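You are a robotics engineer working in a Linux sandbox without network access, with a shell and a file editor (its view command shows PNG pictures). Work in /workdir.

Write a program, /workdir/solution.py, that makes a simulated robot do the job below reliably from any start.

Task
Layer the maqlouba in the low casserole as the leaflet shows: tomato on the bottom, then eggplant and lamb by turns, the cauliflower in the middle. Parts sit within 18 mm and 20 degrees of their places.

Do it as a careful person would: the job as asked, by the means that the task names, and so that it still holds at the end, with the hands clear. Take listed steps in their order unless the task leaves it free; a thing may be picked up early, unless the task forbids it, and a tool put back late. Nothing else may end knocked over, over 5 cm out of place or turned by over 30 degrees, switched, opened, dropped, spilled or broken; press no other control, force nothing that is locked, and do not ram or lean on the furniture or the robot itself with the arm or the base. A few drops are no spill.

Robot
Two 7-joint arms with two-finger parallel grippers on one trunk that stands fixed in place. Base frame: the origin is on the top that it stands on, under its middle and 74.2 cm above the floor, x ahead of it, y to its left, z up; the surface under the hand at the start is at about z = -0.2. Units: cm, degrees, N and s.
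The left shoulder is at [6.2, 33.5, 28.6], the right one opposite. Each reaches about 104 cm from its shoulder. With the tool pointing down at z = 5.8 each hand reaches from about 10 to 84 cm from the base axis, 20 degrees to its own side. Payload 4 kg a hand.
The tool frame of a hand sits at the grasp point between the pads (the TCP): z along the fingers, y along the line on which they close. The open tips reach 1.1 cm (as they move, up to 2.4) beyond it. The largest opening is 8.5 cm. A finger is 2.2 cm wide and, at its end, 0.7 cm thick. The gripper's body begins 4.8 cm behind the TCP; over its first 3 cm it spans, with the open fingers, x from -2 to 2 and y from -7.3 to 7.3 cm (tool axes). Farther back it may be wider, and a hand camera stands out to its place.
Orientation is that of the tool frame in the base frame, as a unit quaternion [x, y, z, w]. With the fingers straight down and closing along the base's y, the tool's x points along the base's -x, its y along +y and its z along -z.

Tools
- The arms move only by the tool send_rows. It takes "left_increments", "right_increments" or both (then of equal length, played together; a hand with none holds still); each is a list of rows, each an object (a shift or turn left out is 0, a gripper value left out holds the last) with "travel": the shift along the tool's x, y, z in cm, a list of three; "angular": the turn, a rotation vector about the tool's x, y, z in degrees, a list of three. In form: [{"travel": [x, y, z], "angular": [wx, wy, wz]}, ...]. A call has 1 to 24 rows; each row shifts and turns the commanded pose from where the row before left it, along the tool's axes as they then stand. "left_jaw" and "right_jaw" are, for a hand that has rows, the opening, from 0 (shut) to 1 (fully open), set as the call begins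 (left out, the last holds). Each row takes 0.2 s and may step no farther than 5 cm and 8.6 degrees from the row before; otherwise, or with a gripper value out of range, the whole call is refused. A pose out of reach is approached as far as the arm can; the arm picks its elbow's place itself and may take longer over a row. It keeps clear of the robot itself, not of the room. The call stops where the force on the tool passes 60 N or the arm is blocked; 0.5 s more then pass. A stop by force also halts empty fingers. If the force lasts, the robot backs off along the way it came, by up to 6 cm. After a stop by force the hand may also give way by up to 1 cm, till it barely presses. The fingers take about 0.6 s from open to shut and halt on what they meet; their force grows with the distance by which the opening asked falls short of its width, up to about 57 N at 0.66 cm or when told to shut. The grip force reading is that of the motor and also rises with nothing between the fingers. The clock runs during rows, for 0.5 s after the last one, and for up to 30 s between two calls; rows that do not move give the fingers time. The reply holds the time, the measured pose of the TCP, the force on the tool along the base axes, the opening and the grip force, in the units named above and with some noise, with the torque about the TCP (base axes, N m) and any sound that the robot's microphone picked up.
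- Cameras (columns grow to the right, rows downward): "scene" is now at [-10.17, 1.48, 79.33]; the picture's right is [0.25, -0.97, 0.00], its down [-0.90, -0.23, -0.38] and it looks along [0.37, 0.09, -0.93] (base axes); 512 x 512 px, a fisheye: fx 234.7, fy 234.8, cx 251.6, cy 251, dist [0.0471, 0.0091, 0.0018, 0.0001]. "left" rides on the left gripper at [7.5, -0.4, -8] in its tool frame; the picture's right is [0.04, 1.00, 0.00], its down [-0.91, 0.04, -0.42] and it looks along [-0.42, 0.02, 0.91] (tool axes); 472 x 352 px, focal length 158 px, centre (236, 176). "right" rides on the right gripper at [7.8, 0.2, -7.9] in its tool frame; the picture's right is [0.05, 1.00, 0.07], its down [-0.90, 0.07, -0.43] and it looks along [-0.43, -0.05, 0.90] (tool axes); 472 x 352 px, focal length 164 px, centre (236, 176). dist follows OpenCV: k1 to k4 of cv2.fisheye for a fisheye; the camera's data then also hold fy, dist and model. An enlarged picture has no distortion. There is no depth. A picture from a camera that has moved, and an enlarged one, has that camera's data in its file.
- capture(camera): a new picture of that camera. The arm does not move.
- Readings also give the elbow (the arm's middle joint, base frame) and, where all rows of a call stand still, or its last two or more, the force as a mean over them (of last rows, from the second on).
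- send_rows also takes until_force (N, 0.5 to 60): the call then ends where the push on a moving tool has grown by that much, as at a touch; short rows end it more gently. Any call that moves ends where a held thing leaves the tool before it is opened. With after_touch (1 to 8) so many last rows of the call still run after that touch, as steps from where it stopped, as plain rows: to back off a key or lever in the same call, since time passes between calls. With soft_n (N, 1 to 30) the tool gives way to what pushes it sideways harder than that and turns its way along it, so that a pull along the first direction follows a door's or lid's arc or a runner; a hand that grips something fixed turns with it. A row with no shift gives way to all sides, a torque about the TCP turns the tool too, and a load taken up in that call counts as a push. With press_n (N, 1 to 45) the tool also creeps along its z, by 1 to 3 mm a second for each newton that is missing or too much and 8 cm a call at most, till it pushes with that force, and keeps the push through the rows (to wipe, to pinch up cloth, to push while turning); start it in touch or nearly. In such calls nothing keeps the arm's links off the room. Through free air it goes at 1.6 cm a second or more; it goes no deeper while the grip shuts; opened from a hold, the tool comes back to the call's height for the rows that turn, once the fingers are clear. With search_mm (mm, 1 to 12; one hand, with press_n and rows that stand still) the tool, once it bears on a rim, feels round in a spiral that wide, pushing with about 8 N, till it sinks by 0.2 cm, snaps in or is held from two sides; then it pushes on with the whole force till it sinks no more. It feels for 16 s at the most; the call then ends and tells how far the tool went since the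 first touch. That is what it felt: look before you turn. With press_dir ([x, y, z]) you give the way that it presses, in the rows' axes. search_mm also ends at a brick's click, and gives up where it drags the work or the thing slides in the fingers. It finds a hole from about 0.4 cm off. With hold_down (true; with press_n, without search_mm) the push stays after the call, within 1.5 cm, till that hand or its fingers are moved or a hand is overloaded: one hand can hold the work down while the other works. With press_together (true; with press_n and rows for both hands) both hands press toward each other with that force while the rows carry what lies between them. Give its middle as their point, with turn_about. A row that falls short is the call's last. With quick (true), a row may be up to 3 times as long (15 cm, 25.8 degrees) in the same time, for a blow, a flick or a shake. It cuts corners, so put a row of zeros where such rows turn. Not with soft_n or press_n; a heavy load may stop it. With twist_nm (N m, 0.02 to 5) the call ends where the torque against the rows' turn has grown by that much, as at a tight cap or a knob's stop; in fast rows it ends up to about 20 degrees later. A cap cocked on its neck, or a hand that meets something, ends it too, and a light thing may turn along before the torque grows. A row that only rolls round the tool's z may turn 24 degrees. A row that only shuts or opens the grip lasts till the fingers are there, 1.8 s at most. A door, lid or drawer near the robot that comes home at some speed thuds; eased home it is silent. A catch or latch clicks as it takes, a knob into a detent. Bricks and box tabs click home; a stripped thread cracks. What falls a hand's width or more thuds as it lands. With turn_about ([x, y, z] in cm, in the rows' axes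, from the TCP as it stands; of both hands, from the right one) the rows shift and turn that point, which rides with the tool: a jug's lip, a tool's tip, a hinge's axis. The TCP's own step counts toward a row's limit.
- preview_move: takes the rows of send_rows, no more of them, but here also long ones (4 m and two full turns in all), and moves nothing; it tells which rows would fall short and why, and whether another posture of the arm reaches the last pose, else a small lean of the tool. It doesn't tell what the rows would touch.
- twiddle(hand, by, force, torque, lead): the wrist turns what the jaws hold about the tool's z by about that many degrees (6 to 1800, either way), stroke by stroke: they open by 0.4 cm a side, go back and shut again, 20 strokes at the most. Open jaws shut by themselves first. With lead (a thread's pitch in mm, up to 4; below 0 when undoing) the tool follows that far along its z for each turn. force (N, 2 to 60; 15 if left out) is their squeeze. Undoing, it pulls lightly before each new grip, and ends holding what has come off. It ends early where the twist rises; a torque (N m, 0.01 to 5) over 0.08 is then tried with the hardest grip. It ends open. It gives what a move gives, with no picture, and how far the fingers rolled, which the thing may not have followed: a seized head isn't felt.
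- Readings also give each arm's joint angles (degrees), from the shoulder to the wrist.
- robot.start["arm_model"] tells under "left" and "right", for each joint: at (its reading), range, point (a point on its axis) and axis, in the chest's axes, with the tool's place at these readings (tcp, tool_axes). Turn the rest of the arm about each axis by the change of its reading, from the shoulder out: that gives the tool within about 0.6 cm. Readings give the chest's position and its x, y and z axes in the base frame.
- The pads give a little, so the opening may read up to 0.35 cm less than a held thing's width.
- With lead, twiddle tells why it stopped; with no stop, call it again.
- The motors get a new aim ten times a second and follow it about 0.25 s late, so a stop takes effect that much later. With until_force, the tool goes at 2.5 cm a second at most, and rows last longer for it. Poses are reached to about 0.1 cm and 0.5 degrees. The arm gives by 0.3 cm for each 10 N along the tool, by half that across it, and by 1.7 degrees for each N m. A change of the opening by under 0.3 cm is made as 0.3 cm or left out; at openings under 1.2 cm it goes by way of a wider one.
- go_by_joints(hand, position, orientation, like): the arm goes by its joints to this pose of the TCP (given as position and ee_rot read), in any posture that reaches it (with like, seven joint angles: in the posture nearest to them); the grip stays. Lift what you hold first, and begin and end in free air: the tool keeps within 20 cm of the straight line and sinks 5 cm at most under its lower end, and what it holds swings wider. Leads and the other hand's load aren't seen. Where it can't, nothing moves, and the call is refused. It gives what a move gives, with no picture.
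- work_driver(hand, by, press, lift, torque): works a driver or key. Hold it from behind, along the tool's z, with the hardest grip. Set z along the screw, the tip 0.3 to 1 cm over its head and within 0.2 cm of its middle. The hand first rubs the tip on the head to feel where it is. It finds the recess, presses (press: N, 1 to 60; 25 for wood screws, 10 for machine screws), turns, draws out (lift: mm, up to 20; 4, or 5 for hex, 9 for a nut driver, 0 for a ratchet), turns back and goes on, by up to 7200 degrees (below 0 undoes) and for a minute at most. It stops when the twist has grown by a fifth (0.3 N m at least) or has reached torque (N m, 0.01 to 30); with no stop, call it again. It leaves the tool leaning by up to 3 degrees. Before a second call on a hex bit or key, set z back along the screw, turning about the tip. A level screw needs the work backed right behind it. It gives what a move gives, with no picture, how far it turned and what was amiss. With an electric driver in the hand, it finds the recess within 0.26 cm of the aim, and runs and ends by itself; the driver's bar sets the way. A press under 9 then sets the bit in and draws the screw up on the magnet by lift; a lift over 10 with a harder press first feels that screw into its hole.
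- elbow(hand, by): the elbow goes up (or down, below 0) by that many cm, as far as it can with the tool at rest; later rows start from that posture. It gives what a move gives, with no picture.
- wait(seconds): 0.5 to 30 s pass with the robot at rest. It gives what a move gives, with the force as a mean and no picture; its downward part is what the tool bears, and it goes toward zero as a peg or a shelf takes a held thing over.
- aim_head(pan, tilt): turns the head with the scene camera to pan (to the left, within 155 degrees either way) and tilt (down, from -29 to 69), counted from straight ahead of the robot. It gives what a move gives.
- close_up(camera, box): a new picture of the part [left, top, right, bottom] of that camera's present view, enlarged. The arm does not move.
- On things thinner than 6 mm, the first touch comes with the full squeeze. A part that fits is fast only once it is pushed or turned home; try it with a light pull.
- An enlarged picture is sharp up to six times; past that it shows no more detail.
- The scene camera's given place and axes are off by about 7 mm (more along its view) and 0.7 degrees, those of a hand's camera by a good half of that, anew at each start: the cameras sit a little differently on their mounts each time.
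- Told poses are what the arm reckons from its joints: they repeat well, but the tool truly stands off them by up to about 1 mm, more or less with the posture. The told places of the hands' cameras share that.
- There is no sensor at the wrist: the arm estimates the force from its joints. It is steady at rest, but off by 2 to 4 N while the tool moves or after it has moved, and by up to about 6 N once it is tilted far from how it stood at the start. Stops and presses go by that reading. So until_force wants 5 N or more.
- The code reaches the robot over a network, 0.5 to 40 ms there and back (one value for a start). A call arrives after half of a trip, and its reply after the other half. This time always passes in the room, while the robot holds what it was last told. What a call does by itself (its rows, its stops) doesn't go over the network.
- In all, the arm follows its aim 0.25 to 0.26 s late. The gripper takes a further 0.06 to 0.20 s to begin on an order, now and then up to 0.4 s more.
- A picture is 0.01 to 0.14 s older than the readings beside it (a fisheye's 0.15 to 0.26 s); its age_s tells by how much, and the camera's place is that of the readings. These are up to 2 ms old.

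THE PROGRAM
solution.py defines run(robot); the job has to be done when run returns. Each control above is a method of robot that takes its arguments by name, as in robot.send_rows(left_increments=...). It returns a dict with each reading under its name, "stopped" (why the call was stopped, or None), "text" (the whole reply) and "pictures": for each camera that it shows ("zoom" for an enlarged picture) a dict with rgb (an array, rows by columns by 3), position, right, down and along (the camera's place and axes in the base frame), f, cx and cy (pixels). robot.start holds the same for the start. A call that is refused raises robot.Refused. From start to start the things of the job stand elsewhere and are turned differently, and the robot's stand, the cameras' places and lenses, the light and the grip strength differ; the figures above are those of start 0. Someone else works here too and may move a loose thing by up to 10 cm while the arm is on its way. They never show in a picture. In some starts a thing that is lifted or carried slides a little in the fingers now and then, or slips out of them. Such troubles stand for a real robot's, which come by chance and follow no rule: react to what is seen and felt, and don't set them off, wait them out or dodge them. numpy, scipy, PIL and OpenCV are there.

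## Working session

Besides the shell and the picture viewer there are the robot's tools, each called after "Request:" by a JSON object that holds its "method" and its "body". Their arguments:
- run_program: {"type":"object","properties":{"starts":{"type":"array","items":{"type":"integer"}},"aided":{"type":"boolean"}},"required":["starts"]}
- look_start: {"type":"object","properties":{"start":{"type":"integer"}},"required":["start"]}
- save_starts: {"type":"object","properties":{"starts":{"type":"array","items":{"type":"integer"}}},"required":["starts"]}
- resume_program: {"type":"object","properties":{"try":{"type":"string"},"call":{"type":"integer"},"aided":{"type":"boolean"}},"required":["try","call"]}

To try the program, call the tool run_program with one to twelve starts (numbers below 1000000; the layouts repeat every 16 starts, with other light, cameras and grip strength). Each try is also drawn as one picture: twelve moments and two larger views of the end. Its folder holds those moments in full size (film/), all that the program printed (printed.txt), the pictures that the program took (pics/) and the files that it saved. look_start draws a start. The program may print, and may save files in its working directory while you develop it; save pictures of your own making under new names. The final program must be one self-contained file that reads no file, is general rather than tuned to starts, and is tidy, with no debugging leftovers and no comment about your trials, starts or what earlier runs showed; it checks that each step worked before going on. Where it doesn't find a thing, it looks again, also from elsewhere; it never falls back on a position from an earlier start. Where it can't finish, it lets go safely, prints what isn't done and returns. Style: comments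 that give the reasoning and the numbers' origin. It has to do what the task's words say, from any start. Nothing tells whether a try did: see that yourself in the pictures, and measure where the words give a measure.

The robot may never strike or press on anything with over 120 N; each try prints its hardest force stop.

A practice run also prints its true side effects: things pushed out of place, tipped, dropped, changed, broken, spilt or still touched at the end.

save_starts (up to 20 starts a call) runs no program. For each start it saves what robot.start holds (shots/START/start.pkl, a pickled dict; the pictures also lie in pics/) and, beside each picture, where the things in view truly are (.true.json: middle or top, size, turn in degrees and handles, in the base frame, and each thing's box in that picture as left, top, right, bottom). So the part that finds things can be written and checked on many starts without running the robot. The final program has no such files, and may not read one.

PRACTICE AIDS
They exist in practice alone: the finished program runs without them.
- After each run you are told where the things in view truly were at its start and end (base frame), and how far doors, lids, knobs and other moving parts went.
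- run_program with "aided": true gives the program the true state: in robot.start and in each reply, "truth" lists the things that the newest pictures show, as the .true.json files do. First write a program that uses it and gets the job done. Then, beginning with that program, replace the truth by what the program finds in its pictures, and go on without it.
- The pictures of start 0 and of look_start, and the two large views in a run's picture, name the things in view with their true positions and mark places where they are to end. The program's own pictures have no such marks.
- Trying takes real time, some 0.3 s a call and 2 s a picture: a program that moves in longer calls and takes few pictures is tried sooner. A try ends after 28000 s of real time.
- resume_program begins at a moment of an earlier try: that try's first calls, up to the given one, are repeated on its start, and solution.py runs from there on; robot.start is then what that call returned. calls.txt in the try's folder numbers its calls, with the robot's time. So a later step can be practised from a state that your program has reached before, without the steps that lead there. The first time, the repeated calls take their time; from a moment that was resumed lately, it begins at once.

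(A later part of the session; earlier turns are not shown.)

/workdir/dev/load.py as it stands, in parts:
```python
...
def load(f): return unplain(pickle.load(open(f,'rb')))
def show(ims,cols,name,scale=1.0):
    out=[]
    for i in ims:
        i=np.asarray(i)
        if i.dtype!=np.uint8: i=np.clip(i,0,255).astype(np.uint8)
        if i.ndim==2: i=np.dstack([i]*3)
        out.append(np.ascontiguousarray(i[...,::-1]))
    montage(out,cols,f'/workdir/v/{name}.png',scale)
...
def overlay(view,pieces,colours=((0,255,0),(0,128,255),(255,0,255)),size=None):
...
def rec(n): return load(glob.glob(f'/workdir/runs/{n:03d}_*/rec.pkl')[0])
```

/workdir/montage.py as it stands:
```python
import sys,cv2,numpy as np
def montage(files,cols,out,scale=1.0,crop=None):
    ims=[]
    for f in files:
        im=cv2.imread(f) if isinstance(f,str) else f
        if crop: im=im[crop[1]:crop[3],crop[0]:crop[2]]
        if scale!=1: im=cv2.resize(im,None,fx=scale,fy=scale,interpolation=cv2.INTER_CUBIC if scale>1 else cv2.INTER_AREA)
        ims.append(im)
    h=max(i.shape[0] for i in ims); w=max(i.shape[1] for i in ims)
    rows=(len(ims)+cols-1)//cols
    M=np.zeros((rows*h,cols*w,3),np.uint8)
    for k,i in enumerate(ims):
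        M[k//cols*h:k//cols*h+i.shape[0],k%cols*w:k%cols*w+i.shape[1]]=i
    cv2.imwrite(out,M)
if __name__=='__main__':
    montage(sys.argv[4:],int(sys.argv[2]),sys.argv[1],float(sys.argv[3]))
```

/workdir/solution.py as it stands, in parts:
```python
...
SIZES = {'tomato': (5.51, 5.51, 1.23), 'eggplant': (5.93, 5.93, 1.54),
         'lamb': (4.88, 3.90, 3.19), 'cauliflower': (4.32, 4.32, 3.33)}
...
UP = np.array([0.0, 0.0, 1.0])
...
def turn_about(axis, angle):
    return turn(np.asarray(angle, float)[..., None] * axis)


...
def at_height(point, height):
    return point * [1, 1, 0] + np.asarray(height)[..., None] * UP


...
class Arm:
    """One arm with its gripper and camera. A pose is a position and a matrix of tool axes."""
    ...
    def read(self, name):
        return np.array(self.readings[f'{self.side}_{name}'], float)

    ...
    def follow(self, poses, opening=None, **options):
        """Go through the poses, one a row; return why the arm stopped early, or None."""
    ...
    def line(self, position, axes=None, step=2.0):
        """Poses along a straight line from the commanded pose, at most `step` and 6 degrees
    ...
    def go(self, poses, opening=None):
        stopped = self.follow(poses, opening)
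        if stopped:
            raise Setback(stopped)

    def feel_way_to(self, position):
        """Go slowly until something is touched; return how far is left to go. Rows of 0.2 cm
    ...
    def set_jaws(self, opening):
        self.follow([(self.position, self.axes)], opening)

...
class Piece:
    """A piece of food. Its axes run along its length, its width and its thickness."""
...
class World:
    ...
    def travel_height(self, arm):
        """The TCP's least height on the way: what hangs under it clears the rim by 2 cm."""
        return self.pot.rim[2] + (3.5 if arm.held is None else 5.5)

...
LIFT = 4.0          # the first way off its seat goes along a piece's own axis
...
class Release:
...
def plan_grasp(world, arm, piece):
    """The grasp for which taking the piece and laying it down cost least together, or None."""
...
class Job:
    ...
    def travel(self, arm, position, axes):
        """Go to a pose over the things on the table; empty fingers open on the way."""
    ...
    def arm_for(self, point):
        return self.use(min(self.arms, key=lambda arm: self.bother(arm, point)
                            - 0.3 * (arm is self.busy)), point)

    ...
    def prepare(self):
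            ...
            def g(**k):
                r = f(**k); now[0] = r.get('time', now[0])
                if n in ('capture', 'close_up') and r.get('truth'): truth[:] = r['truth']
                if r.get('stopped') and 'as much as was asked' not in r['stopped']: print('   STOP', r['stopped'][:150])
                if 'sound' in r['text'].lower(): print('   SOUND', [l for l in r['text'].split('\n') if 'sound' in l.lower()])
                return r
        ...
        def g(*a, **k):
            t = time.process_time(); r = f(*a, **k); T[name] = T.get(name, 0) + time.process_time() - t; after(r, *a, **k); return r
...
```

```bash
cd /workdir && L(){ sed -n "/^$2s /,/^$3/p" runs/025_start$1/log.txt | sed 's/  */ /g; s/ ledge//' | grep -v "^ review" | cut -c1-150; }; grep -A12 "inspect.*-> caul" runs/025_start6/log.txt | sed 's/  */ /g' | grep -v review| cut -c1-150; echo; L 14 611 '8..s' | grep -v "hand\|release"; echo; L 13 115 '2..s' ; L 13 351 '4..s'
```

```text
804s inspect left caul [28.77 39.66 0.91] 2 -> caul [28.67 39.56 0.67] t0 s0.48 ledge err [ 0.07 -0.04 -0.23] T0
 grasp c1.23 w4.2 o6.0 lean22 dir-160 held[0. 0. 1.45] j[53. 24. -7.]
 near [-0.17 0.46 -0. ] s0.64
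 STOP stopped in row 1 (left hand): the held thing left the tool; the commanded pose is now the measured one
 jaws 4.09 -> 4.11 F0.0 [-0.1 -1. 0.5]
 jaws 3.93 -> 3.95 F1.0 [-0.6 -0.3 1.2]
 jaws 3.77 -> 3.87 F4.1 [-0.6 -0.3 0.9]
 hand d[-0.64 -0.06 0. ] r[ 0. -0. -0.] caul [28.53 40.14 12.1 ] t0 s0.32 ledge err [-0.07 0.54 -0.3 ] T0 w-0.17 F3.5
 release c2.04 [31.66 2.17 4.15] lean12 j[ 19. 37. -51.]
 hand d[ 0.1 -0.12 0. ] r[ 0. -0. -0.] caul [32.31 2.74 11.9 ] t10 s0.37 ledge err [ 0.41 0.24 -0.2 ] T9 w-0.17 F3.9
 release c1.45 [31.62 2.32 4.18] lean12 j[ 20. 37. -51.]
cpu {'__init__': 4, 'take_stock': 2, 'calibrate': 5, 'refine': 10, 'inspect': 18, 'plan_release': 5, 'plan_grasp': 5, 'find_in_hand': 2, 'recognise': 

611s inspect left lamb [55.77 38.59 2.01] 2 -> lamb [56.27 38.92 1.44] t0 s0.61 err [-0.03 0.02 0.04] T0
 grasp c0.70 w5.0 o6.8 lean0 dir-86 held[-0. 0. 2.14] j[ 0. 41. -3.]
 near [-0.06 0.01 0. ] s0.38
 jaws 4.86 -> 4.84 F0.0 [-0.1 0.4 -0.8]
 jaws 4.72 -> 4.72 F0.1 [-0.1 0.3 -0.7]
 jaws 4.58 -> 4.64 F0.1 [-0.2 0.3 -0.8]
 jaws 4.44 -> 4.48 F2.8 [-0.2 0.1 -0.6]
 jaws 4.30 -> 4.45 F6.8 [-0.1 0.3 -0.6]
669s inspect left lamb [37.37 44.75 1.58] 2 -> lamb [37.31 44.74 1.58] t0 s0.57 err [ 0.01 -0.06 0.18] T0
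 grasp c0.95 w5.0 o6.8 lean15 dir-180 held[0.15 0. 2.4 ] j[ 46. 21. -52.]
 near [ 0.08 -0.07 0. ] s0.60
 jaws 4.86 -> 4.84 F0.1 [ 0. 0.2 -0.1]
 jaws 4.72 -> 4.72 F0.1 [ 0.1 0.2 -0.1]
 jaws 4.58 -> 4.64 F0.1 [0.1 0.1 0. ]
 jaws 4.44 -> 4.48 F1.4 [-0.1 0.1 0.1]
 jaws 4.30 -> 4.32 F0.1 [-0.1 0. -0.2]
 jaws 4.16 -> 4.16 F0.8 [-0.2 -0.2 0.2]
 jaws 4.02 -> 4.03 F9.6 [-0.7 -0.2 0.3]
753s inspect left lamb [20.27 39.48 2.01] 2 -> lamb [19.75 39.87 1.53] t0 s0.62 err [ 0.05 -0.03 0.13] T0
 grasp c1.41 w5.0 o6.8 lean30 dir-117 held[0.17 0. 1.64] j[24. 33. -2.]
 near [ 0.09 -0.02 0. ] s0.68
 jaws 4.86 -> 4.88 F2.0 [ 1.6 -0.4 -0.2]
 jaws 4.72 -> 4.75 F9.8 [ 1.7 -0.5 0.1]
808s inspect left caul [27.05 46.43 1.56] 2 -> caul [27.1 46.39 1.61] t0 s0.59 err [0. 0.09 0.11] T0

115s inspect right toma [ 40.67 -39.94 1.26] 2 -> toma [ 41.02 -39.94 1.21] t0 s0.80 err [ 0.12 -0.04 0.21] T0
 grasp c0.00 w5.3 o7.1 lean0 dir180 held[-0. -0. 1.75] j[ 0. 22. -79.]
 near [-0.04 0.06 -0. ] s0.75
 jaws 4.70 -> 4.67 F0.0 [-0.8 -0.4 0.5]
 hand d[-0.28 0.01 0.15] r[ 0. 5. -0.] toma [ 41.01 -39.66 10.9 ] t5 s0.19 err [1.91 6.04 9.9 ] T0 w-0.58 F0.0
Trying again: the tomato isn't in the fingers.
147s inspect right toma [ 41.02 -39.94 1.26] 3 -> None
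153s inspect right toma [ 39.15 -45.76 1.17] 2 -> toma [ 39.16 -45.76 1.17] t0 s0.73 err [ 0.06 -0.06 0.17] T0
 grasp c0.00 w5.3 o7.1 lean0 dir180 held[-0. -0. 1.75] j[ 0. 21. -69.]
 near [-0. 0.07 -0. ] s0.78
 jaws 4.70 -> 4.64 F2.7 [1.1 0.4 2.7]
 hand d[-0.11 0.08 0.06] r[-0. 3. 0.] toma [ 39.09 -45.64 10.98] t3 s0.69 err [0.09 0.06 0.18] T0 w-0.61 F1.6
 release c0.59 [ 32.58 -15.3 2.02] lean3 j[ 13. 13. -97.]
 hand d[ 0.02 -0.08 -0.08] r[ 0. 2. -0.] toma [ 32.54 -15.12 11.07] t2 s0.78 err [0.04 0.08 0.27] T3 w-0.61 F1.9
 release c0.04 [ 32.51 -15.35 1.94] lean5 j[ 21. 13. -87.]
 STOP stopped in row 4 (right hand): the held thing left the tool; the commanded pose is now the measured one
Trying again: stopped in row 4 (right hand): the held thing left the tool; the commanded pose is now the measured one.
 hand d[ 0.11 -0.01 0.08] r[ 0. 2. -0.] toma [ 32.44 -15.09 10.99] t2 s0.80 err [0.04 0.01 0.29] T3 w-0.61 F1.7
 release c0.06 [ 32.49 -15.3 2.02] lean7 j[ 31. 13. -76.]
 touched, left 0.44 [ 1. 0.2 -1.1]
199s inspect right toma [ 33.31 -52.67 1.16] 2 -> toma [ 33.29 -52.66 1.14] t0 s0.79 err [ 0.09 -0.06 0.14] T0
 grasp c0.00 w5.3 o7.1 lean0 dir-40 held[-0. 0. 1.75] j[ 0. 19. 86.]
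 near [-0.04 -0.04 -0. ] s0.81
 jaws 4.70 -> 4.67 F2.1 [ 0.5 -1.3 2.6]
 hand d[-0.13 -0.13 0.1 ] r[ 0. 3. -0.] toma [ 33.11 -52.67 10.95] t3 s0.81 err [ 0.01 -0.17 0.15] T0 w-0.58 F1.4
 release c0.66 [ 33.88 -21.4 2.05] lean3 j[-11. 15. 56.]
 hand d[ 0.06 -0. 0.02] r[ 0. 1. -0.] toma [ 33.75 -21.56 10.94] t1 s0.72 err [ 0.05 -0.06 0.14] T3 w-0.58 F1.3
 release c0.00 [ 33.88 -21.43 2.07] lean3 j[-12. 15. 53.]
 touched, left 0.14 [-0.9 -1.7 -0.3]
255s inspect left toma [ 10.82 -24.07 1.26] 2 -> toma [ 10.03 -23.17 -0.22] t0 s0.80 err [-0.07 -0.07 0.08] T0
351s inspect right toma [ 18.18 -59.88 1.26] 2 -> toma [ 17.56 -59.43 1.19] t28 s0.77 err [ 0.06 -0.03 0.29] T28
 grasp c3.64 w5.3 o7.1 lean11 dir-81 held[ 0.74 -0. 1.93] j[-50. 15. 14.]
 near [ 0.08 0.02 -0. ] s0.76
 jaws 4.70 -> 4.67 F0.5 [-0.2 1.3 0.5]
 STOP stopped in row 1 (right hand): the held thing left the tool; the commanded pose is now the measured one
Trying again: stopped in row 1 (right hand): the held thing left the tool; the commanded pose is now the measured one.
 hand d[ 0.24 -0.07 0.09] r[ 0. -0. -0.] toma [ 17.31 -59.23 10.64] t28 s0.08 err [ 1.51 0.37 10.24] T16 w-0.58 F0.1
Trying again: the tomato isn't in the fingers.
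384s inspect right toma [ 17.1 -59.32 1.26] 3 -> toma [ 15.81 -59.56 0.69] t16 s0.57 err [0.01 0.04 0.29] T16
 grasp c3.01 w5.3 o7.1 lean23 dir-71 held[0.74 0. 1.93] j[-64. 25. 0.]
 near [ 0.2 -0.05 -0. ] s0.42
 jaws 4.70 -> 4.75 F0.9 [-0.3 -1.3 3.4]
 hand d[ 0.14 -0.02 -0.1 ] r[-0. 1. 0.] toma [ 14.86 -59.49 10.78] t17 s0.65 err [0.16 0.01 0.28] T16 w-0.50 F0.8
 release c1.16 [ 26.6 -13.1 2.19] lean38 j[ 26. 55. -13.]
 hand d[0.01 0.06 0.13] r[ 0. -0. -0.] toma [ 26.1 -13.03 10.71] t0 s0.65 err [ 0.4 -0.13 0.31] T2 w-0.50 F1.0
 release c0.21 [ 26.66 -13.05 2.31] lean38 j[ 26. 54. -14.]
 touched, left 0.29 [-1.5 0.5 0.3]
440s inspect right toma [ 23.14 -41.54 1.26] 2 -> toma [ 23.16 -41.82 1.12] t0 s0.75 err [ 0.06 -0.12 0.12] T0
```

```bash
cd /workdir && cat > dev/x_jaw.py <<'E'

import pickle, sys, time
def run(robot):
    arm = Arm(robot, 'left'); R = []
    row = [{'travel': [0, 0, 0.1]}]
    r = robot.preview_move(left_increments=row); print(sorted(r))
    poll = (lambda: robot.preview_move(left_increments=row)) if 'left_gripper_width' in r else None
    sign = 1
    def move(w, mode, n):
        nonlocal sign
        t0 = arm.readings['time']; w0 = arm.opening; sign = -sign
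        arm.follow([(arm.position + (0.2 * sign * UP if mode else 0), arm.axes)], w)
        tr = [(arm.readings['time'] - t0, arm.opening, arm.grip_force)]
        for i in range(n):
            if poll: time.sleep(0.08); arm.readings = poll()
            elif i % 5 == 0: arm.readings = robot.wait(seconds=0.5)
            else: continue
            tr.append((arm.readings['time'] - t0, arm.opening, arm.grip_force))
        R.append((w0, w, mode, np.array(tr)))
    for rep in range(5):
        for mode in (1, 0):
            for w in (8.5, 6.0, 4.6, 4.1, 4.45, 3.95, 4.3, 3.8, 7.1, 5.2, 4.7):
                move(w, mode, 20)
    pickle.dump(R, open('jaw.pkl', 'wb'))
E
cat src/[a-g]_*.py dev/x_jaw.py > solution.py
```

```text
(no output)
```

Request:
{"method": "run_program", "body": {"starts": [6,14], "aided": true}}

```text
start 6: the program ran to its end; ended at 563 s after 551 calls; force stops 0; side effects: none; picture: runs/026_start6/film.png
truly, at the start (base frame, cm): low casserole middle [32.2, 2.9, 3.4], turned -72.0 degrees; tomato slice middle [30.7, -16.4, 1.1], turned 134.0 degrees; tomato slice middle [14.4, -24.9, -0.1], turned 114.0 degrees; tomato slice middle [31.3, -44.7, -0.1], turned 68.0 degrees; tomato slice middle [57.3, -31.9, -0.1], turned 84.0 degrees; tomato slice middle [36.2, -28.1, 1.1], turned 127.0 degrees; tomato slice middle [41.3, -20.0, 1.1], turned -123.0 degrees; tomato slice middle [44.7, -30.4, 1.1], turned -56.0 degrees; eggplant slice middle [21.5, 30.3, 1.3], turned 97.0 degrees; lamb chunk middle [14.4, 26.6, 0.8], turned 54.0 degrees; eggplant slice middle [26.0, 20.8, 1.3], turned -83.0 degrees; lamb chunk middle [39.1, 40.7, 0.8], turned -59.0 degrees; eggplant slice middle [33.6, 24.7, 1.3], turned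 96.0 degrees; lamb chunk middle [43.6, 19.1, 2.1], turned -127.0 degrees; cauliflower floret middle [28.6, 39.6, 0.9], turned -87.0 degrees; white cutting board middle [36.7, -25.4, -0.1], turned -87.0 degrees
truly, at the end (base frame, cm): low casserole middle [32.2, 2.9, 3.4], turned -72.0 degrees; tomato slice middle [30.7, -16.4, 1.1], turned 134.0 degrees; tomato slice middle [14.4, -24.9, -0.1], turned 114.0 degrees; tomato slice middle [31.3, -44.7, -0.1], turned 68.0 degrees; tomato slice middle [57.3, -31.9, -0.1], turned 84.0 degrees; tomato slice middle [36.2, -28.1, 1.1], turned 127.0 degrees; tomato slice middle [41.3, -20.0, 1.1], turned -123.0 degrees; tomato slice middle [44.7, -30.4, 1.1], turned -56.0 degrees; eggplant slice middle [21.5, 30.3, 1.3], turned 97.0 degrees; lamb chunk middle [14.4, 26.6, 0.8], turned 54.0 degrees; eggplant slice middle [26.0, 20.8, 1.3], turned -83.0 degrees; lamb chunk middle [39.1, 40.7, 0.8], turned -59.0 degrees; eggplant slice middle [33.6, 24.7, 1.3], turned 96.0 degrees; lamb chunk middle [43.6, 19.1, 2.1], turned -127.0 degrees; cauliflower floret middle [28.6, 39.6, 0.9], turned -87.0 degrees; white cutting board middle [36.7, -25.4, -0.1], turned -87.0 degrees
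['every row is in reach', 'pictures', 'stopped', 'text', 'truth']

start 14: the program ran to its end; ended at 578 s after 551 calls; force stops 0; side effects: none; picture: runs/026_start14/film.png
truly, at the start (base frame, cm): low casserole middle [37.5, 8.4, 4.1], turned -93.0 degrees; tomato slice middle [39.6, 38.3, 1.6], turned 45.0 degrees; tomato slice middle [14.6, -12.8, 0.4], turned 79.0 degrees; tomato slice middle [16.4, -36.7, 0.4], turned -120.0 degrees; tomato slice middle [28.0, -14.6, 1.6], turned -81.0 degrees; tomato slice middle [32.2, -32.1, 1.6], turned 161.0 degrees; tomato slice middle [44.8, -14.0, 1.6], turned -72.0 degrees; tomato slice middle [48.8, -27.3, 1.6], turned 91.0 degrees; eggplant slice middle [49.7, 45.4, 0.6], turned 81.0 degrees; lamb chunk middle [19.7, 39.9, 1.4], turned -118.0 degrees; eggplant slice middle [18.4, 32.0, 0.6], turned -15.0 degrees; lamb chunk middle [56.3, 38.9, 1.4], turned -85.0 degrees; eggplant slice middle [39.3, -24.7, 1.7], turned 104.0 degrees; lamb chunk middle [37.3, 44.8, 1.4], turned 179.0 degrees; cauliflower floret middle [27.1, 46.3, 1.5], turned -3.0 degrees; leaflet middle [64.7, 7.4, 13.0], turned -93.0 degrees
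truly, at the end (base frame, cm): low casserole middle [37.5, 8.4, 4.1], turned -93.0 degrees; tomato slice middle [39.6, 38.3, 1.6], turned 45.0 degrees; tomato slice middle [14.6, -12.8, 0.4], turned 79.0 degrees; tomato slice middle [16.4, -36.7, 0.4], turned -120.0 degrees; tomato slice middle [28.0, -14.6, 1.6], turned -81.0 degrees; tomato slice middle [32.2, -32.1, 1.6], turned 161.0 degrees; tomato slice middle [44.8, -14.0, 1.6], turned -72.0 degrees; tomato slice middle [48.8, -27.3, 1.6], turned 91.0 degrees; eggplant slice middle [49.7, 45.4, 0.6], turned 81.0 degrees; lamb chunk middle [19.7, 39.9, 1.4], turned -118.0 degrees; eggplant slice middle [18.4, 32.0, 0.6], turned -15.0 degrees; lamb chunk middle [56.3, 38.9, 1.4], turned -85.0 degrees; eggplant slice middle [39.3, -24.7, 1.7], turned 104.0 degrees; lamb chunk middle [37.3, 44.8, 1.4], turned 179.0 degrees; cauliflower floret middle [27.1, 46.3, 1.5], turned -3.0 degrees; leaflet middle [64.7, 7.4, 13.0], turned -93.0 degrees
['every row is in reach', 'pictures', 'stopped', 'text', 'truth']
```

```bash
cd /workdir && cat > dev/t_jaw.py <<'E'
import sys; sys.path.insert(0,'dev')
from load import *
for k in (6,14):
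    R=pickle.load(open(f'runs/026_start{k}/jaw.pkl','rb'))
    for mode in (1,0):
        for w in (6.0,4.6,4.1,4.45,3.95,7.1,5.2,4.7):
            print(k,mode,w,' | '.join((f'{tr[0,0]:.1f}s ' if not mode else '')+' '.join(f'{round((x-w)*100):d}' for x in tr[:3,1]) for w0,ww,m,tr in R if ww==w and m==mode))
print(R[2][3])
E
python dev/t_jaw.py
```

```text
6 1 6.0 3 3 3 | 3 3 3 | 3 3 3 | 3 3 3 | 3 3 3
6 1 4.6 3 3 3 | 3 3 3 | 3 3 3 | 3 3 3 | 3 3 3
6 1 4.1 1 1 1 | 1 1 1 | 1 1 1 | 1 1 1 | 1 1 1
6 1 4.45 0 0 0 | 0 0 0 | 0 0 0 | 0 0 0 | 0 0 0
6 1 3.95 -2 -2 -2 | -2 -2 -2 | -2 -2 -2 | -2 -2 -2 | -2 -2 -2
6 1 7.1 2 2 2 | 2 2 2 | 2 2 2 | 2 2 2 | 2 2 2
6 1 5.2 5 5 5 | 5 5 5 | 5 5 5 | 5 5 5 | 5 5 5
6 1 4.7 3 3 3 | 3 3 3 | 3 3 3 | 3 3 3 | 3 3 3
6 0 6.0 0.9s 3 3 3 | 1.1s 3 3 3 | 1.1s 3 3 3 | 0.9s 3 3 3 | 1.1s 3 3 3
6 0 4.6 0.9s 3 3 3 | 1.3s 3 3 3 | 0.9s 3 3 3 | 0.9s 3 3 3 | 0.9s 3 3 3
6 0 4.1 0.9s 1 1 1 | 0.9s 1 1 1 | 0.9s 1 1 1 | 0.9s 1 1 1 | 0.9s 1 1 1
6 0 4.45 1.2s 0 0 0 | 1.2s 0 0 0 | 1.2s 0 0 0 | 1.2s 0 0 0 | 1.3s 0 0 0
6 0 3.95 0.9s -2 -2 -2 | 0.9s -2 -2 -2 | 0.8s -2 -2 -2 | 0.9s -2 -2 -2 | 0.9s -2 -2 -2
6 0 7.1 1.1s 2 2 2 | 1.1s 2 2 2 | 1.1s 2 2 2 | 1.1s 2 2 2 | 1.1s 2 2 2
6 0 5.2 1.1s 5 5 5 | 0.9s 5 5 5 | 1.1s 5 5 5 | 1.1s 5 5 5 | 1.1s 5 5 5
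6 0 4.7 0.9s 3 3 3 | 0.9s 3 3 3 | 0.9s 3 3 3 | 0.9s 3 3 3 | 0.9s 3 3 3
14 1 6.0 5 5 5 | 5 5 5 | 5 5 5 | 5 5 5 | 5 5 5
14 1 4.6 4 4 4 | 4 4 4 | 4 4 4 | 4 4 4 | 4 4 4
14 1 4.1 2 2 2 | 2 2 2 | 2 2 2 | 2 2 2 | 2 2 2
14 1 4.45 0 0 0 | 0 0 0 | 0 0 0 | 0 0 0 | 0 0 0
14 1 3.95 -3 -3 -3 | -3 -3 -3 | -3 -3 -3 | -3 -3 -3 | -3 -3 -3
14 1 7.1 3 3 3 | 3 3 3 | 3 3 3 | 3 3 3 | 3 3 3
14 1 5.2 4 4 4 | 4 4 4 | 4 4 4 | 4 4 4 | 4 4 4
14 1 4.7 2 2 2 | 2 2 2 | 2 2 2 | 2 2 2 | 2 2 2
14 0 6.0 0.9s 5 5 5 | 1.1s 5 5 5 | 1.1s 5 5 5 | 1.2s 5 5 5 | 1.1s 5 5 5
14 0 4.6 1.0s 4 4 4 | 1.0s 4 4 4 | 0.9s 4 4 4 | 1.1s 4 4 4 | 1.1s 4 4 4
14 0 4.1 0.9s 2 2 2 | 0.9s 2 2 2 | 1.0s 2 2 2 | 1.0s 2 2 2 | 0.9s 2 2 2
14 0 4.45 1.2s 0 0 0 | 1.2s 0 0 0 | 1.2s 0 0 0 | 1.2s 0 0 0 | 1.3s 0 0 0
14 0 3.95 0.9s -3 -3 -3 | 1.0s -3 -3 -3 | 1.0s -3 -3 -3 | 0.9s -3 -3 -3 | 0.9s -3 -3 -3
14 0 7.1 1.1s 3 3 3 | 1.1s 3 3 3 | 1.2s 3 3 3 | 1.1s 3 3 3 | 0.9s 3 3 3
14 0 5.2 1.2s 4 4 4 | 0.9s 4 4 4 | 1.1s 4 4 4 | 0.9s 4 4 4 | 1.0s 4 4 4
14 0 4.7 0.9s 2 2 2 | 1.0s 2 2 2 | 1.0s 2 2 2 | 0.9s 2 2 2 | 0.9s 2 2 2
[[1.2  4.64 0.1 ]
 [2.2  4.64 0.  ]
 [3.3  4.64 0.2 ]
 [4.3  4.64 0.  ]
 [5.3  4.64 0.  ]]
```

```bash
cd /workdir && python - <<'E'
import sys; sys.path.insert(0,'dev')
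from load import *
ims=[]
for k,kind in ((14,'lamb'),(6,'caul'),(13,'toma')):
    R=load(f'runs/025_start{k}/rec.pkl'); r=[r for r in R if r[0]=='review'][-1]
    for t in r[2]:
        if t['name'].startswith(kind): print(k,{a:b for a,b in t.items() if a!='name'})
    ims.append(overlay(r[1][1][0],[],size=480))
show(ims,3,'x')
E
grep -i "sound" runs/025_*/log.txt | cut -c1-200 | head; grep -l "def run" dev/collect*.py; ls runs | tr '\n' ' '; grep -n -i "jaw" dev/collect3.py dev/collect2.py | cut -c1-200 | head
```

```text
14 {'centre': [40.3, 2.8, 3.2], 'size': [5.0, 4.0, 3.3], 'yaw': -154.0, 'tilt': 0, 'foot_top_z': [1.6, 4.8]}
14 {'centre': [31.3, 8.8, 3.2], 'size': [5.0, 4.0, 3.3], 'yaw': -92.0, 'tilt': 0, 'foot_top_z': [1.6, 4.8]}
14 {'centre': [40.7, 13.5, 3.2], 'size': [5.0, 4.0, 3.3], 'yaw': 145.0, 'tilt': 0, 'foot_top_z': [1.6, 4.8]}
6 {'centre': [31.7, 2.4, 2.6], 'size': [4.3, 4.2, 3.3], 'yaw': -144.0, 'tilt': 0, 'foot_top_z': [1.0, 4.2]}
13 {'centre': [38.9, -17.3, 0.2], 'size': [5.2, 5.2, 1.2], 'yaw': -65.0, 'tilt': 0, 'foot_top_z': [-0.4, 0.8]}
13 {'centre': [37.3, -10.9, 0.2], 'size': [5.2, 5.2, 1.2], 'yaw': -133.0, 'tilt': 0, 'foot_top_z': [-0.4, 0.8]}
13 {'centre': [25.8, -12.8, 0.2], 'size': [5.2, 5.2, 1.2], 'yaw': -19.0, 'tilt': 1, 'foot_top_z': [-0.4, 0.8]}
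13 {'centre': [31.4, -8.6, 0.2], 'size': [5.2, 5.2, 1.2], 'yaw': 31.0, 'tilt': 0, 'foot_top_z': [-0.4, 0.8]}
13 {'centre': [27.6, -19.5, 0.2], 'size': [5.2, 5.2, 1.2], 'yaw': -47.0, 'tilt': 0, 'foot_top_z': [-0.4, 0.8]}
13 {'centre': [32.6, -15.1, 0.2], 'size': [5.2, 5.2, 1.2], 'yaw': -71.0, 'tilt': 0, 'foot_top_z': [-0.4, 0.8]}
13 {'centre': [33.9, -21.5, 0.2], 'size': [5.2, 5.2, 1.2], 'yaw': 50.0, 'tilt': 0, 'foot_top_z': [-0.4, 0.8]}
dev/collect1.py
dev/collect2.py
dev/collect3.py
002_start0 003_start10 004_start0 006_start0 007_start0 008_start0 009_start0 010_start1 010_start14 011_start1 011_start14 012_start10 012_start9 013_start17 013_start20 013_start29 013_start30 013_start53 013_start58 014_start5 015_start3 016_start3 017_start3 018_start3 019_start3 020_start3 021_start1 021_start3 022_start0 022_start1 022_start10 022_start4 022_start5 022_start9 023_start0 023_start5 023_start6 024_start0 024_start5 024_start6 025_start11 025_start12 025_start13 025_start14 025_start15 025_start2 025_start29 025_start3 025_start6 025_start7 025_start8 026_start14 026_start6 dev/collect3.py:73:        travel(a,pc+[0,0,14],R); a.set_jaws(2.0)
dev/collect3.py:76:        a.follow(a.line(pc+[0,0,16])); a.set_jaws(8.5)
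```

View /workdir/v/x.png

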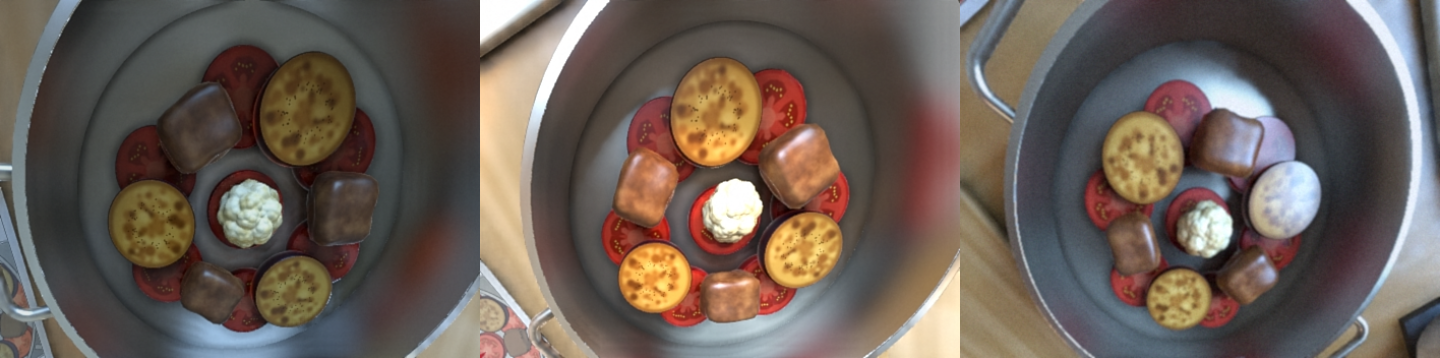

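```bash
cd /workdir && cat > dev/x_grip.py <<'E'

import pickle, sys, time, os
def plan_release(*a): return Release(0, None, None)
def run(robot):
    sys.stdout = open('log.txt', 'w', buffering=1); np.set_printoptions(suppress=True, precision=2)
    job = Job(robot); job.prepare(); w = job.world
    T = [t for t in robot.start['truth'] if t['name'].split()[0] in SIZES]
    px = [t for t in robot.start['truth'] if 'casser' in t['name']][0]['centre'][0]
    P = [Piece(t['name'].split()[0], w.pot.scale, np.array(t['centre']) + [0, 0, .08], turn_about(UP, t['yaw']), True) for t in T]
    w.outside = list(P); count = {}
    for p in P: count[p.kind] = p.n = count.get(p.kind, -1) + 1
    shown = False
    for p in sorted(P, key=lambda p: p.centre[1]):
        try:
            arm = job.arm_for(p.centre); g = plan_grasp(w, arm, p)
            if g is None: continue
            near = g.position + LIFT * g.upward
            job.travel(arm, at_height(near, w.travel_height(arm)), g.axes); arm.go(arm.line(near), g.opening)
            if arm.feel_way_to(g.position) > .3: print('skip', p.kind, p.n); continue
            def j(d, waits=1, quiet=False):
                t0 = arm.readings['time']; s = arm.follow([(arm.position, arm.axes)], g.width - d)
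                o = f"{d*100:.0f}:{'L' if s else ''}{'t%.1f ' % (arm.readings['time']-t0) if arm.readings['time']-t0>1.35 else ''}{(g.width-arm.opening)*100:.0f}/{arm.grip_force:.0f}"; a = arm.opening, arm.grip_force
                for _ in range(waits):
                    arm.readings = robot.wait(seconds=0.5)
                    if abs(arm.opening - a[0]) > .03 or abs(arm.grip_force - a[1]) > 1.5: o += f">{(g.width-arm.opening)*100:.0f}/{arm.grip_force:.0f}"; a = arm.opening, arm.grip_force
                if not quiet: print(o, end=' ')
            print(f'\n{p.kind[:4]}{p.n} w{g.width:.2f}', end=' ')
            treat(j, p.kind, p.n, px, g.width > 4.3 and p.kind == 'lamb', arm)
            if not shown: shown = True; open('text.txt', 'w').write(arm.readings['text'])
            arm.set_jaws(g.width + 1); arm.go(arm.line(near))
        except Setback as e: print('setback', e)
def treat(j, kind, n, px, long, arm):
    base = .45 * long
    if px > 37:   # staircases
        steps = {'tomato': (2, 2, 3, 3, 4, 4, 5), 'eggplant': (1, 2, 3), 'lamb': (1, 2, 3), 'cauliflower': (3,)}[kind][n]
        for rep in range(2):
            j(-.62 + base, 0, True); j(-.31 + base, 0, True)
            for i in range(steps + 1): j(base + .31 * i, 3)
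            print('|', end=' ')
    else:
        d = base + {'tomato': .55, 'eggplant': .29, 'lamb': .25, 'cauliflower': .35}[kind]
        up = (.5, 1.5, .32)[n % 3]; print('up', up, end=' ')
        for rep in range(8):
            j(-1.3, 0, True); j(d - up, 0, True); j(d, 2)
E
cat src/[a-g]_*.py dev/x_grip.py > solution.py
```

```text
(no output)
```

Request:
{"method": "run_program", "body": {"starts": [14,8], "aided": true}}

```text
start 14: the program ran to its end; ended at 760 s after 554 calls; force stops 0; side effects: tomato slice3 broken; tomato slice4 broken; tomato slice5 broken; tomato slice6 broken; lamb chunk0 broken; lamb chunk2 broken; picture: runs/027_start14/film.png
truly, at the start (base frame, cm): low casserole middle [37.5, 8.4, 4.1], turned -93.0 degrees; tomato slice middle [39.6, 38.3, 1.6], turned 45.0 degrees; tomato slice middle [14.6, -12.8, 0.4], turned 79.0 degrees; tomato slice middle [16.4, -36.7, 0.4], turned -120.0 degrees; tomato slice middle [28.0, -14.6, 1.6], turned -81.0 degrees; tomato slice middle [32.2, -32.1, 1.6], turned 161.0 degrees; tomato slice middle [44.8, -14.0, 1.6], turned -72.0 degrees; tomato slice middle [48.8, -27.3, 1.6], turned 91.0 degrees; eggplant slice middle [49.7, 45.4, 0.6], turned 81.0 degrees; lamb chunk middle [19.7, 39.9, 1.4], turned -118.0 degrees; eggplant slice middle [18.4, 32.0, 0.6], turned -15.0 degrees; lamb chunk middle [56.3, 38.9, 1.4], turned -85.0 degrees; eggplant slice middle [39.3, -24.7, 1.7], turned 104.0 degrees; lamb chunk middle [37.3, 44.8, 1.4], turned 179.0 degrees; cauliflower floret middle [27.1, 46.3, 1.5], turned -3.0 degrees; leaflet middle [64.7, 7.4, 13.0], turned -93.0 degrees
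truly, at the end (base frame, cm): low casserole middle [37.5, 8.4, 4.1], turned -93.0 degrees; tomato slice middle [39.6, 38.3, 1.6], turned 45.0 degrees; tomato slice middle [14.6, -12.8, 0.4], turned 79.0 degrees; tomato slice middle [16.4, -36.7, 0.4], turned -120.0 degrees; tomato slice middle [28.0, -14.5, 1.6], turned -81.0 degrees; tomato slice middle [32.2, -32.0, 1.6], turned 162.0 degrees; tomato slice middle [45.0, -13.9, 1.6], turned -72.0 degrees; tomato slice middle [48.7, -27.3, 1.6], turned 89.0 degrees; eggplant slice middle [49.7, 45.4, 0.6], turned 81.0 degrees; lamb chunk middle [19.7, 40.0, 1.4], turned -119.0 degrees; eggplant slice middle [16.6, 26.9, 0.6], turned -14.0 degrees; lamb chunk middle [56.2, 39.0, 1.4], turned -83.0 degrees; eggplant slice middle [39.2, -24.8, 1.7], turned 104.0 degrees; lamb chunk middle [37.5, 44.9, 1.4], turned -180.0 degrees; cauliflower floret middle [27.1, 46.4, 1.5], turned -3.0 degrees; small serving board middle [38.0, 33.3, 0.4], turned -93.0 degrees

start 8: the program ran to its end; ended at 915 s after 714 calls; force stops 0; side effects: tomato slice2 broken; lamb chunk1 broken; lamb chunk2 broken; picture: runs/027_start8/film.png
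truly, at the start (base frame, cm): low casserole middle [36.0, -3.7, 3.7], turned -96.0 degrees; tomato slice middle [39.1, -31.8, 1.3], turned 78.0 degrees; tomato slice middle [13.8, -18.5, 0.1], turned 143.0 degrees; tomato slice middle [50.7, -32.4, 1.3], turned -14.0 degrees; tomato slice middle [37.8, -53.6, 0.1], turned -25.0 degrees; tomato slice middle [43.7, -38.8, 1.3], turned 69.0 degrees; tomato slice middle [16.8, -40.8, 0.1], turned 122.0 degrees; tomato slice middle [48.6, -45.2, 1.3], turned -141.0 degrees; eggplant slice middle [43.1, 23.9, 1.5], turned -40.0 degrees; lamb chunk middle [17.0, 22.8, 1.2], turned 0.0 degrees; eggplant slice middle [15.4, 15.0, 0.3], turned 74.0 degrees; lamb chunk middle [29.7, 33.2, 1.1], turned -158.0 degrees; eggplant slice middle [40.0, 33.6, 0.3], turned 123.0 degrees; lamb chunk middle [50.7, 21.6, 1.1], turned 36.0 degrees; cauliflower floret middle [24.0, 15.1, 2.4], turned 49.0 degrees; white cutting board middle [42.3, -34.8, 0.1], turned -83.0 degrees
truly, at the end (base frame, cm): low casserole middle [36.0, -3.7, 3.7], turned -96.0 degrees; tomato slice middle [39.1, -31.9, 1.3], turned 80.0 degrees; tomato slice middle [13.8, -18.4, 0.1], turned 140.0 degrees; tomato slice middle [50.8, -32.3, 1.3], turned -14.0 degrees; tomato slice middle [37.7, -53.8, 0.1], turned -25.0 degrees; tomato slice middle [43.7, -38.9, 1.3], turned 72.0 degrees; tomato slice middle [16.6, -40.6, 0.1], turned 123.0 degrees; tomato slice middle [48.8, -45.3, 1.3], turned -141.0 degrees; eggplant slice middle [43.1, 23.9, 1.5], turned -40.0 degrees; lamb chunk middle [16.9, 22.8, 1.1], turned -1.0 degrees; eggplant slice middle [15.4, 15.2, 0.3], turned 73.0 degrees; lamb chunk middle [29.7, 33.2, 1.1], turned -159.0 degrees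; eggplant slice middle [40.0, 33.6, 0.3], turned 123.0 degrees; lamb chunk middle [50.7, 21.4, 1.1], turned 37.0 degrees; cauliflower floret middle [23.9, 15.1, 2.4], turned 49.0 degrees; small serving board middle [33.2, 19.0, 0.1], turned -83.0 degrees
```

```bash
cd /workdir && cat runs/027_start14/log.txt runs/027_start8/log.txt; echo; cut -c1-100 runs/027_start8/text.txt | grep -v "^left\|^right" | head -20
```

```text
setback no path is free

toma4 w5.64 0:-8/0 31:28/2 62:64/7 93:83/12 124:t1.7 96/20>100/17 | 0:1/0 31:28/2 62:64/7 93:Lt1.5 80/5 124:116/13>119/13 | 
toma6 w5.64 0:1/0 31:31/4 62:60/7 93:80/11 124:155/45>119/8 155:188/45>161/28>152/9>148/10 | 0:-5/0 31:28/0 62:56/0 93:96/0 124:132/6 155:148/9 | 
eggp2 w6.07 0:-5/0 31:18/9 62:35/22 93:t1.5 47/39 | 0:-5/0 31:18/6 62:t1.5 35/18 93:t1.4 47/34 | 
toma3 w5.64 0:1/0 31:40/5 62:56/7 93:t1.4 80/12 | 0:1/0 31:Lt1.4 24/1 62:67/8 93:Lt1.6 103/6 | 
toma5 w5.64 0:1/1 31:40/4 62:56/7>60/7 93:80/12 124:t1.5 100/17 | 0:1/0 31:L24/1 62:L53/5 93:89/13 124:t1.5 125/15>116/16>125/12>125/9 | 
toma1 w5.64 0:1/0 31:24/2 62:60/8 | 0:-5/0 31:37/4 62:56/7 | skip eggplant 1

toma0 w5.64 0:1/0 31:24/3 62:60/7 | 0:1/0 31:31/3 62:60/7 | 
lamb1 w5.00 45:Lt1.6 25/0>45/5 76:t1.5 55/15 107:64/34 | 45:39/3 76:t1.5 52/18>55/17 107:64/36 | 
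lamb0 w5.00 45:81/40>39/0 76:64/11 | 45:45/0 76:91/0>81/4 | 
lamb2 w5.00 45:72/48>45/0 76:81/0>61/0 107:88/10 138:100/38 | 45:45/0 76:72/0 107:91/13 138:t1.4 100/31 | 
eggp0 w6.07 0:-1/0 31:24/10 | 0:-1/0 31:24/9 | 
caul0 w4.42 0:-3/0 31:17/11 62:30/27 93:t1.4 50/36 | 0:-6/0 31:30/2 62:t1.6 39/12 93:t1.5 53/34 | 
toma3 w5.49 up 0.5 55:L20/19>68/2 55:L61/2 55:L36/1>78/3 55:L66/2 55:52/2 55:t1.4 82/3 55:89/3>84/4 55:L45/1 
toma6 w5.49 up 0.5 55:89/3 55:82/3 55:t1.5 66/2 55:68/2 55:73/2 55:L66/2 55:82/3 55:t1.6 78/3 
toma5 w5.49 up 0.32 55:66/2>61/2 55:68/2 55:68/2 55:73/2 55:68/2 55:Lt1.4 36/2>45/0 55:57/1 55:57/0>52/1 
toma4 w5.49 up 1.5 55:82/3 55:78/3 55:57/2>52/2 55:52/1 55:84/3 55:52/2 55:78/3 55:84/4 
toma2 w5.49 up 0.32 55:L50/5>52/2 55:68/3 55:L52/0 55:L50/0 55:Lt1.4 52/0 55:L50/0 55:L57/0>52/1>57/0 55:52/1 
toma0 w5.49 up 0.5 55:L66/2 55:L66/2 55:82/3 55:78/4>82/3 55:73/3 55:L50/1 55:Lt1.4 52/1 55:Lt1.4 50/1>57/0 
toma1 w5.49 up 1.5 55:52/2 55:78/2 55:52/2 55:Lt1.5 50/0 55:Lt1.5 50/0>45/2 55:57/1 55:52/2 55:Lt1.6 52/1>57/1 
eggp1 w5.90 up 1.5 29:17/11 29:15/11 29:Lt1.6 15/8 29:15/9>15/7 29:15/8 29:15/8 29:15/8 29:15/8 
caul0 w4.30 up 0.5 35:t1.5 23/9 35:18/6 35:23/8 35:25/11 35:18/7 35:25/10 35:18/6 35:23/9 
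lamb2 w4.86 up 0.32 70:65/0 70:63/1 70:63/1 70:70/2 70:65/1 70:65/1 70:65/1 70:65/0 
lamb0 w3.88 up 0.5 25:20/8 25:15/6 25:25/9 25:20/8 25:15/5 25:20/8 25:15/5 25:25/9 
eggp0 w5.90 up 0.5 29:15/8 29:15/8 29:15/8 29:15/8 29:15/8 29:15/7 29:15/8 29:15/7 
lamb1 w3.88 up 1.5 25:27/9 25:27/9 25:27/10 25:Lt1.5 27/0 25:27/0 25:27/0 25:27/0 25:27/0 
eggp2 w5.90 up 0.32 29:10/8 29:10/8 29:15/10 29:1/1>10/19>1/0 29:17/11 29:38/55>33/50>10/7 29:1/0>15/10 29:17/11 
time: 159.6
chest position: [0.01, -0.0, 28.58]
chest axes: [[1.0, 0.0, 0.0], [0.0, 1.0, 0.0], [0.0, 0.0, 1.0]]
head pan, tilt: [-10.0, 59.9]
```

```bash
cd /workdir && python - <<'E'
s=open('dev/x_grip.py').read()
s=s[:s.index('def treat')]
s=s.replace("                if not quiet: print(o, end=' ')\n","                if not quiet: print(o.split(':')[1], end=' ')\n                return bool(s)\n")
s+='''_grasps = grasps
def grasps(world, arm, piece, skew):
    return [g for g in _grasps(world, arm, piece, skew) if not skew and (piece.kind != 'lamb' or g.width < 4.2)]
def treat(j, kind, n, px, long, arm):
    B = px > 35.5
    d, up = {'tomato': ((.3, .5), (.3, .9), (.4, .6), (.4, .9), (.4, 1.4), (.55, .8), (.4, 2.2)),
             'lamb': ((.6, .9), (.1, .5), (.35, .6)) if B else ((.25, .5), (.45, .7), (.45, 1.3)),
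             'eggplant': ((.29, .5), (.45, .8), (.15, .5)), 'cauliflower': ((.55, .9),) if B else ((.35, .7),)}[kind][n]
    print('d', d, 'up', up, end=' '); bad = 0
    for rep in range(16):
        j(d - up, 0, True); bad += j(d, 1)
        if bad > 1: break
'''
open('dev/x_grip2.py','w').write(s)
E
cat src/[a-g]_*.py dev/x_grip2.py > solution.py
```

```text
(no output)
```

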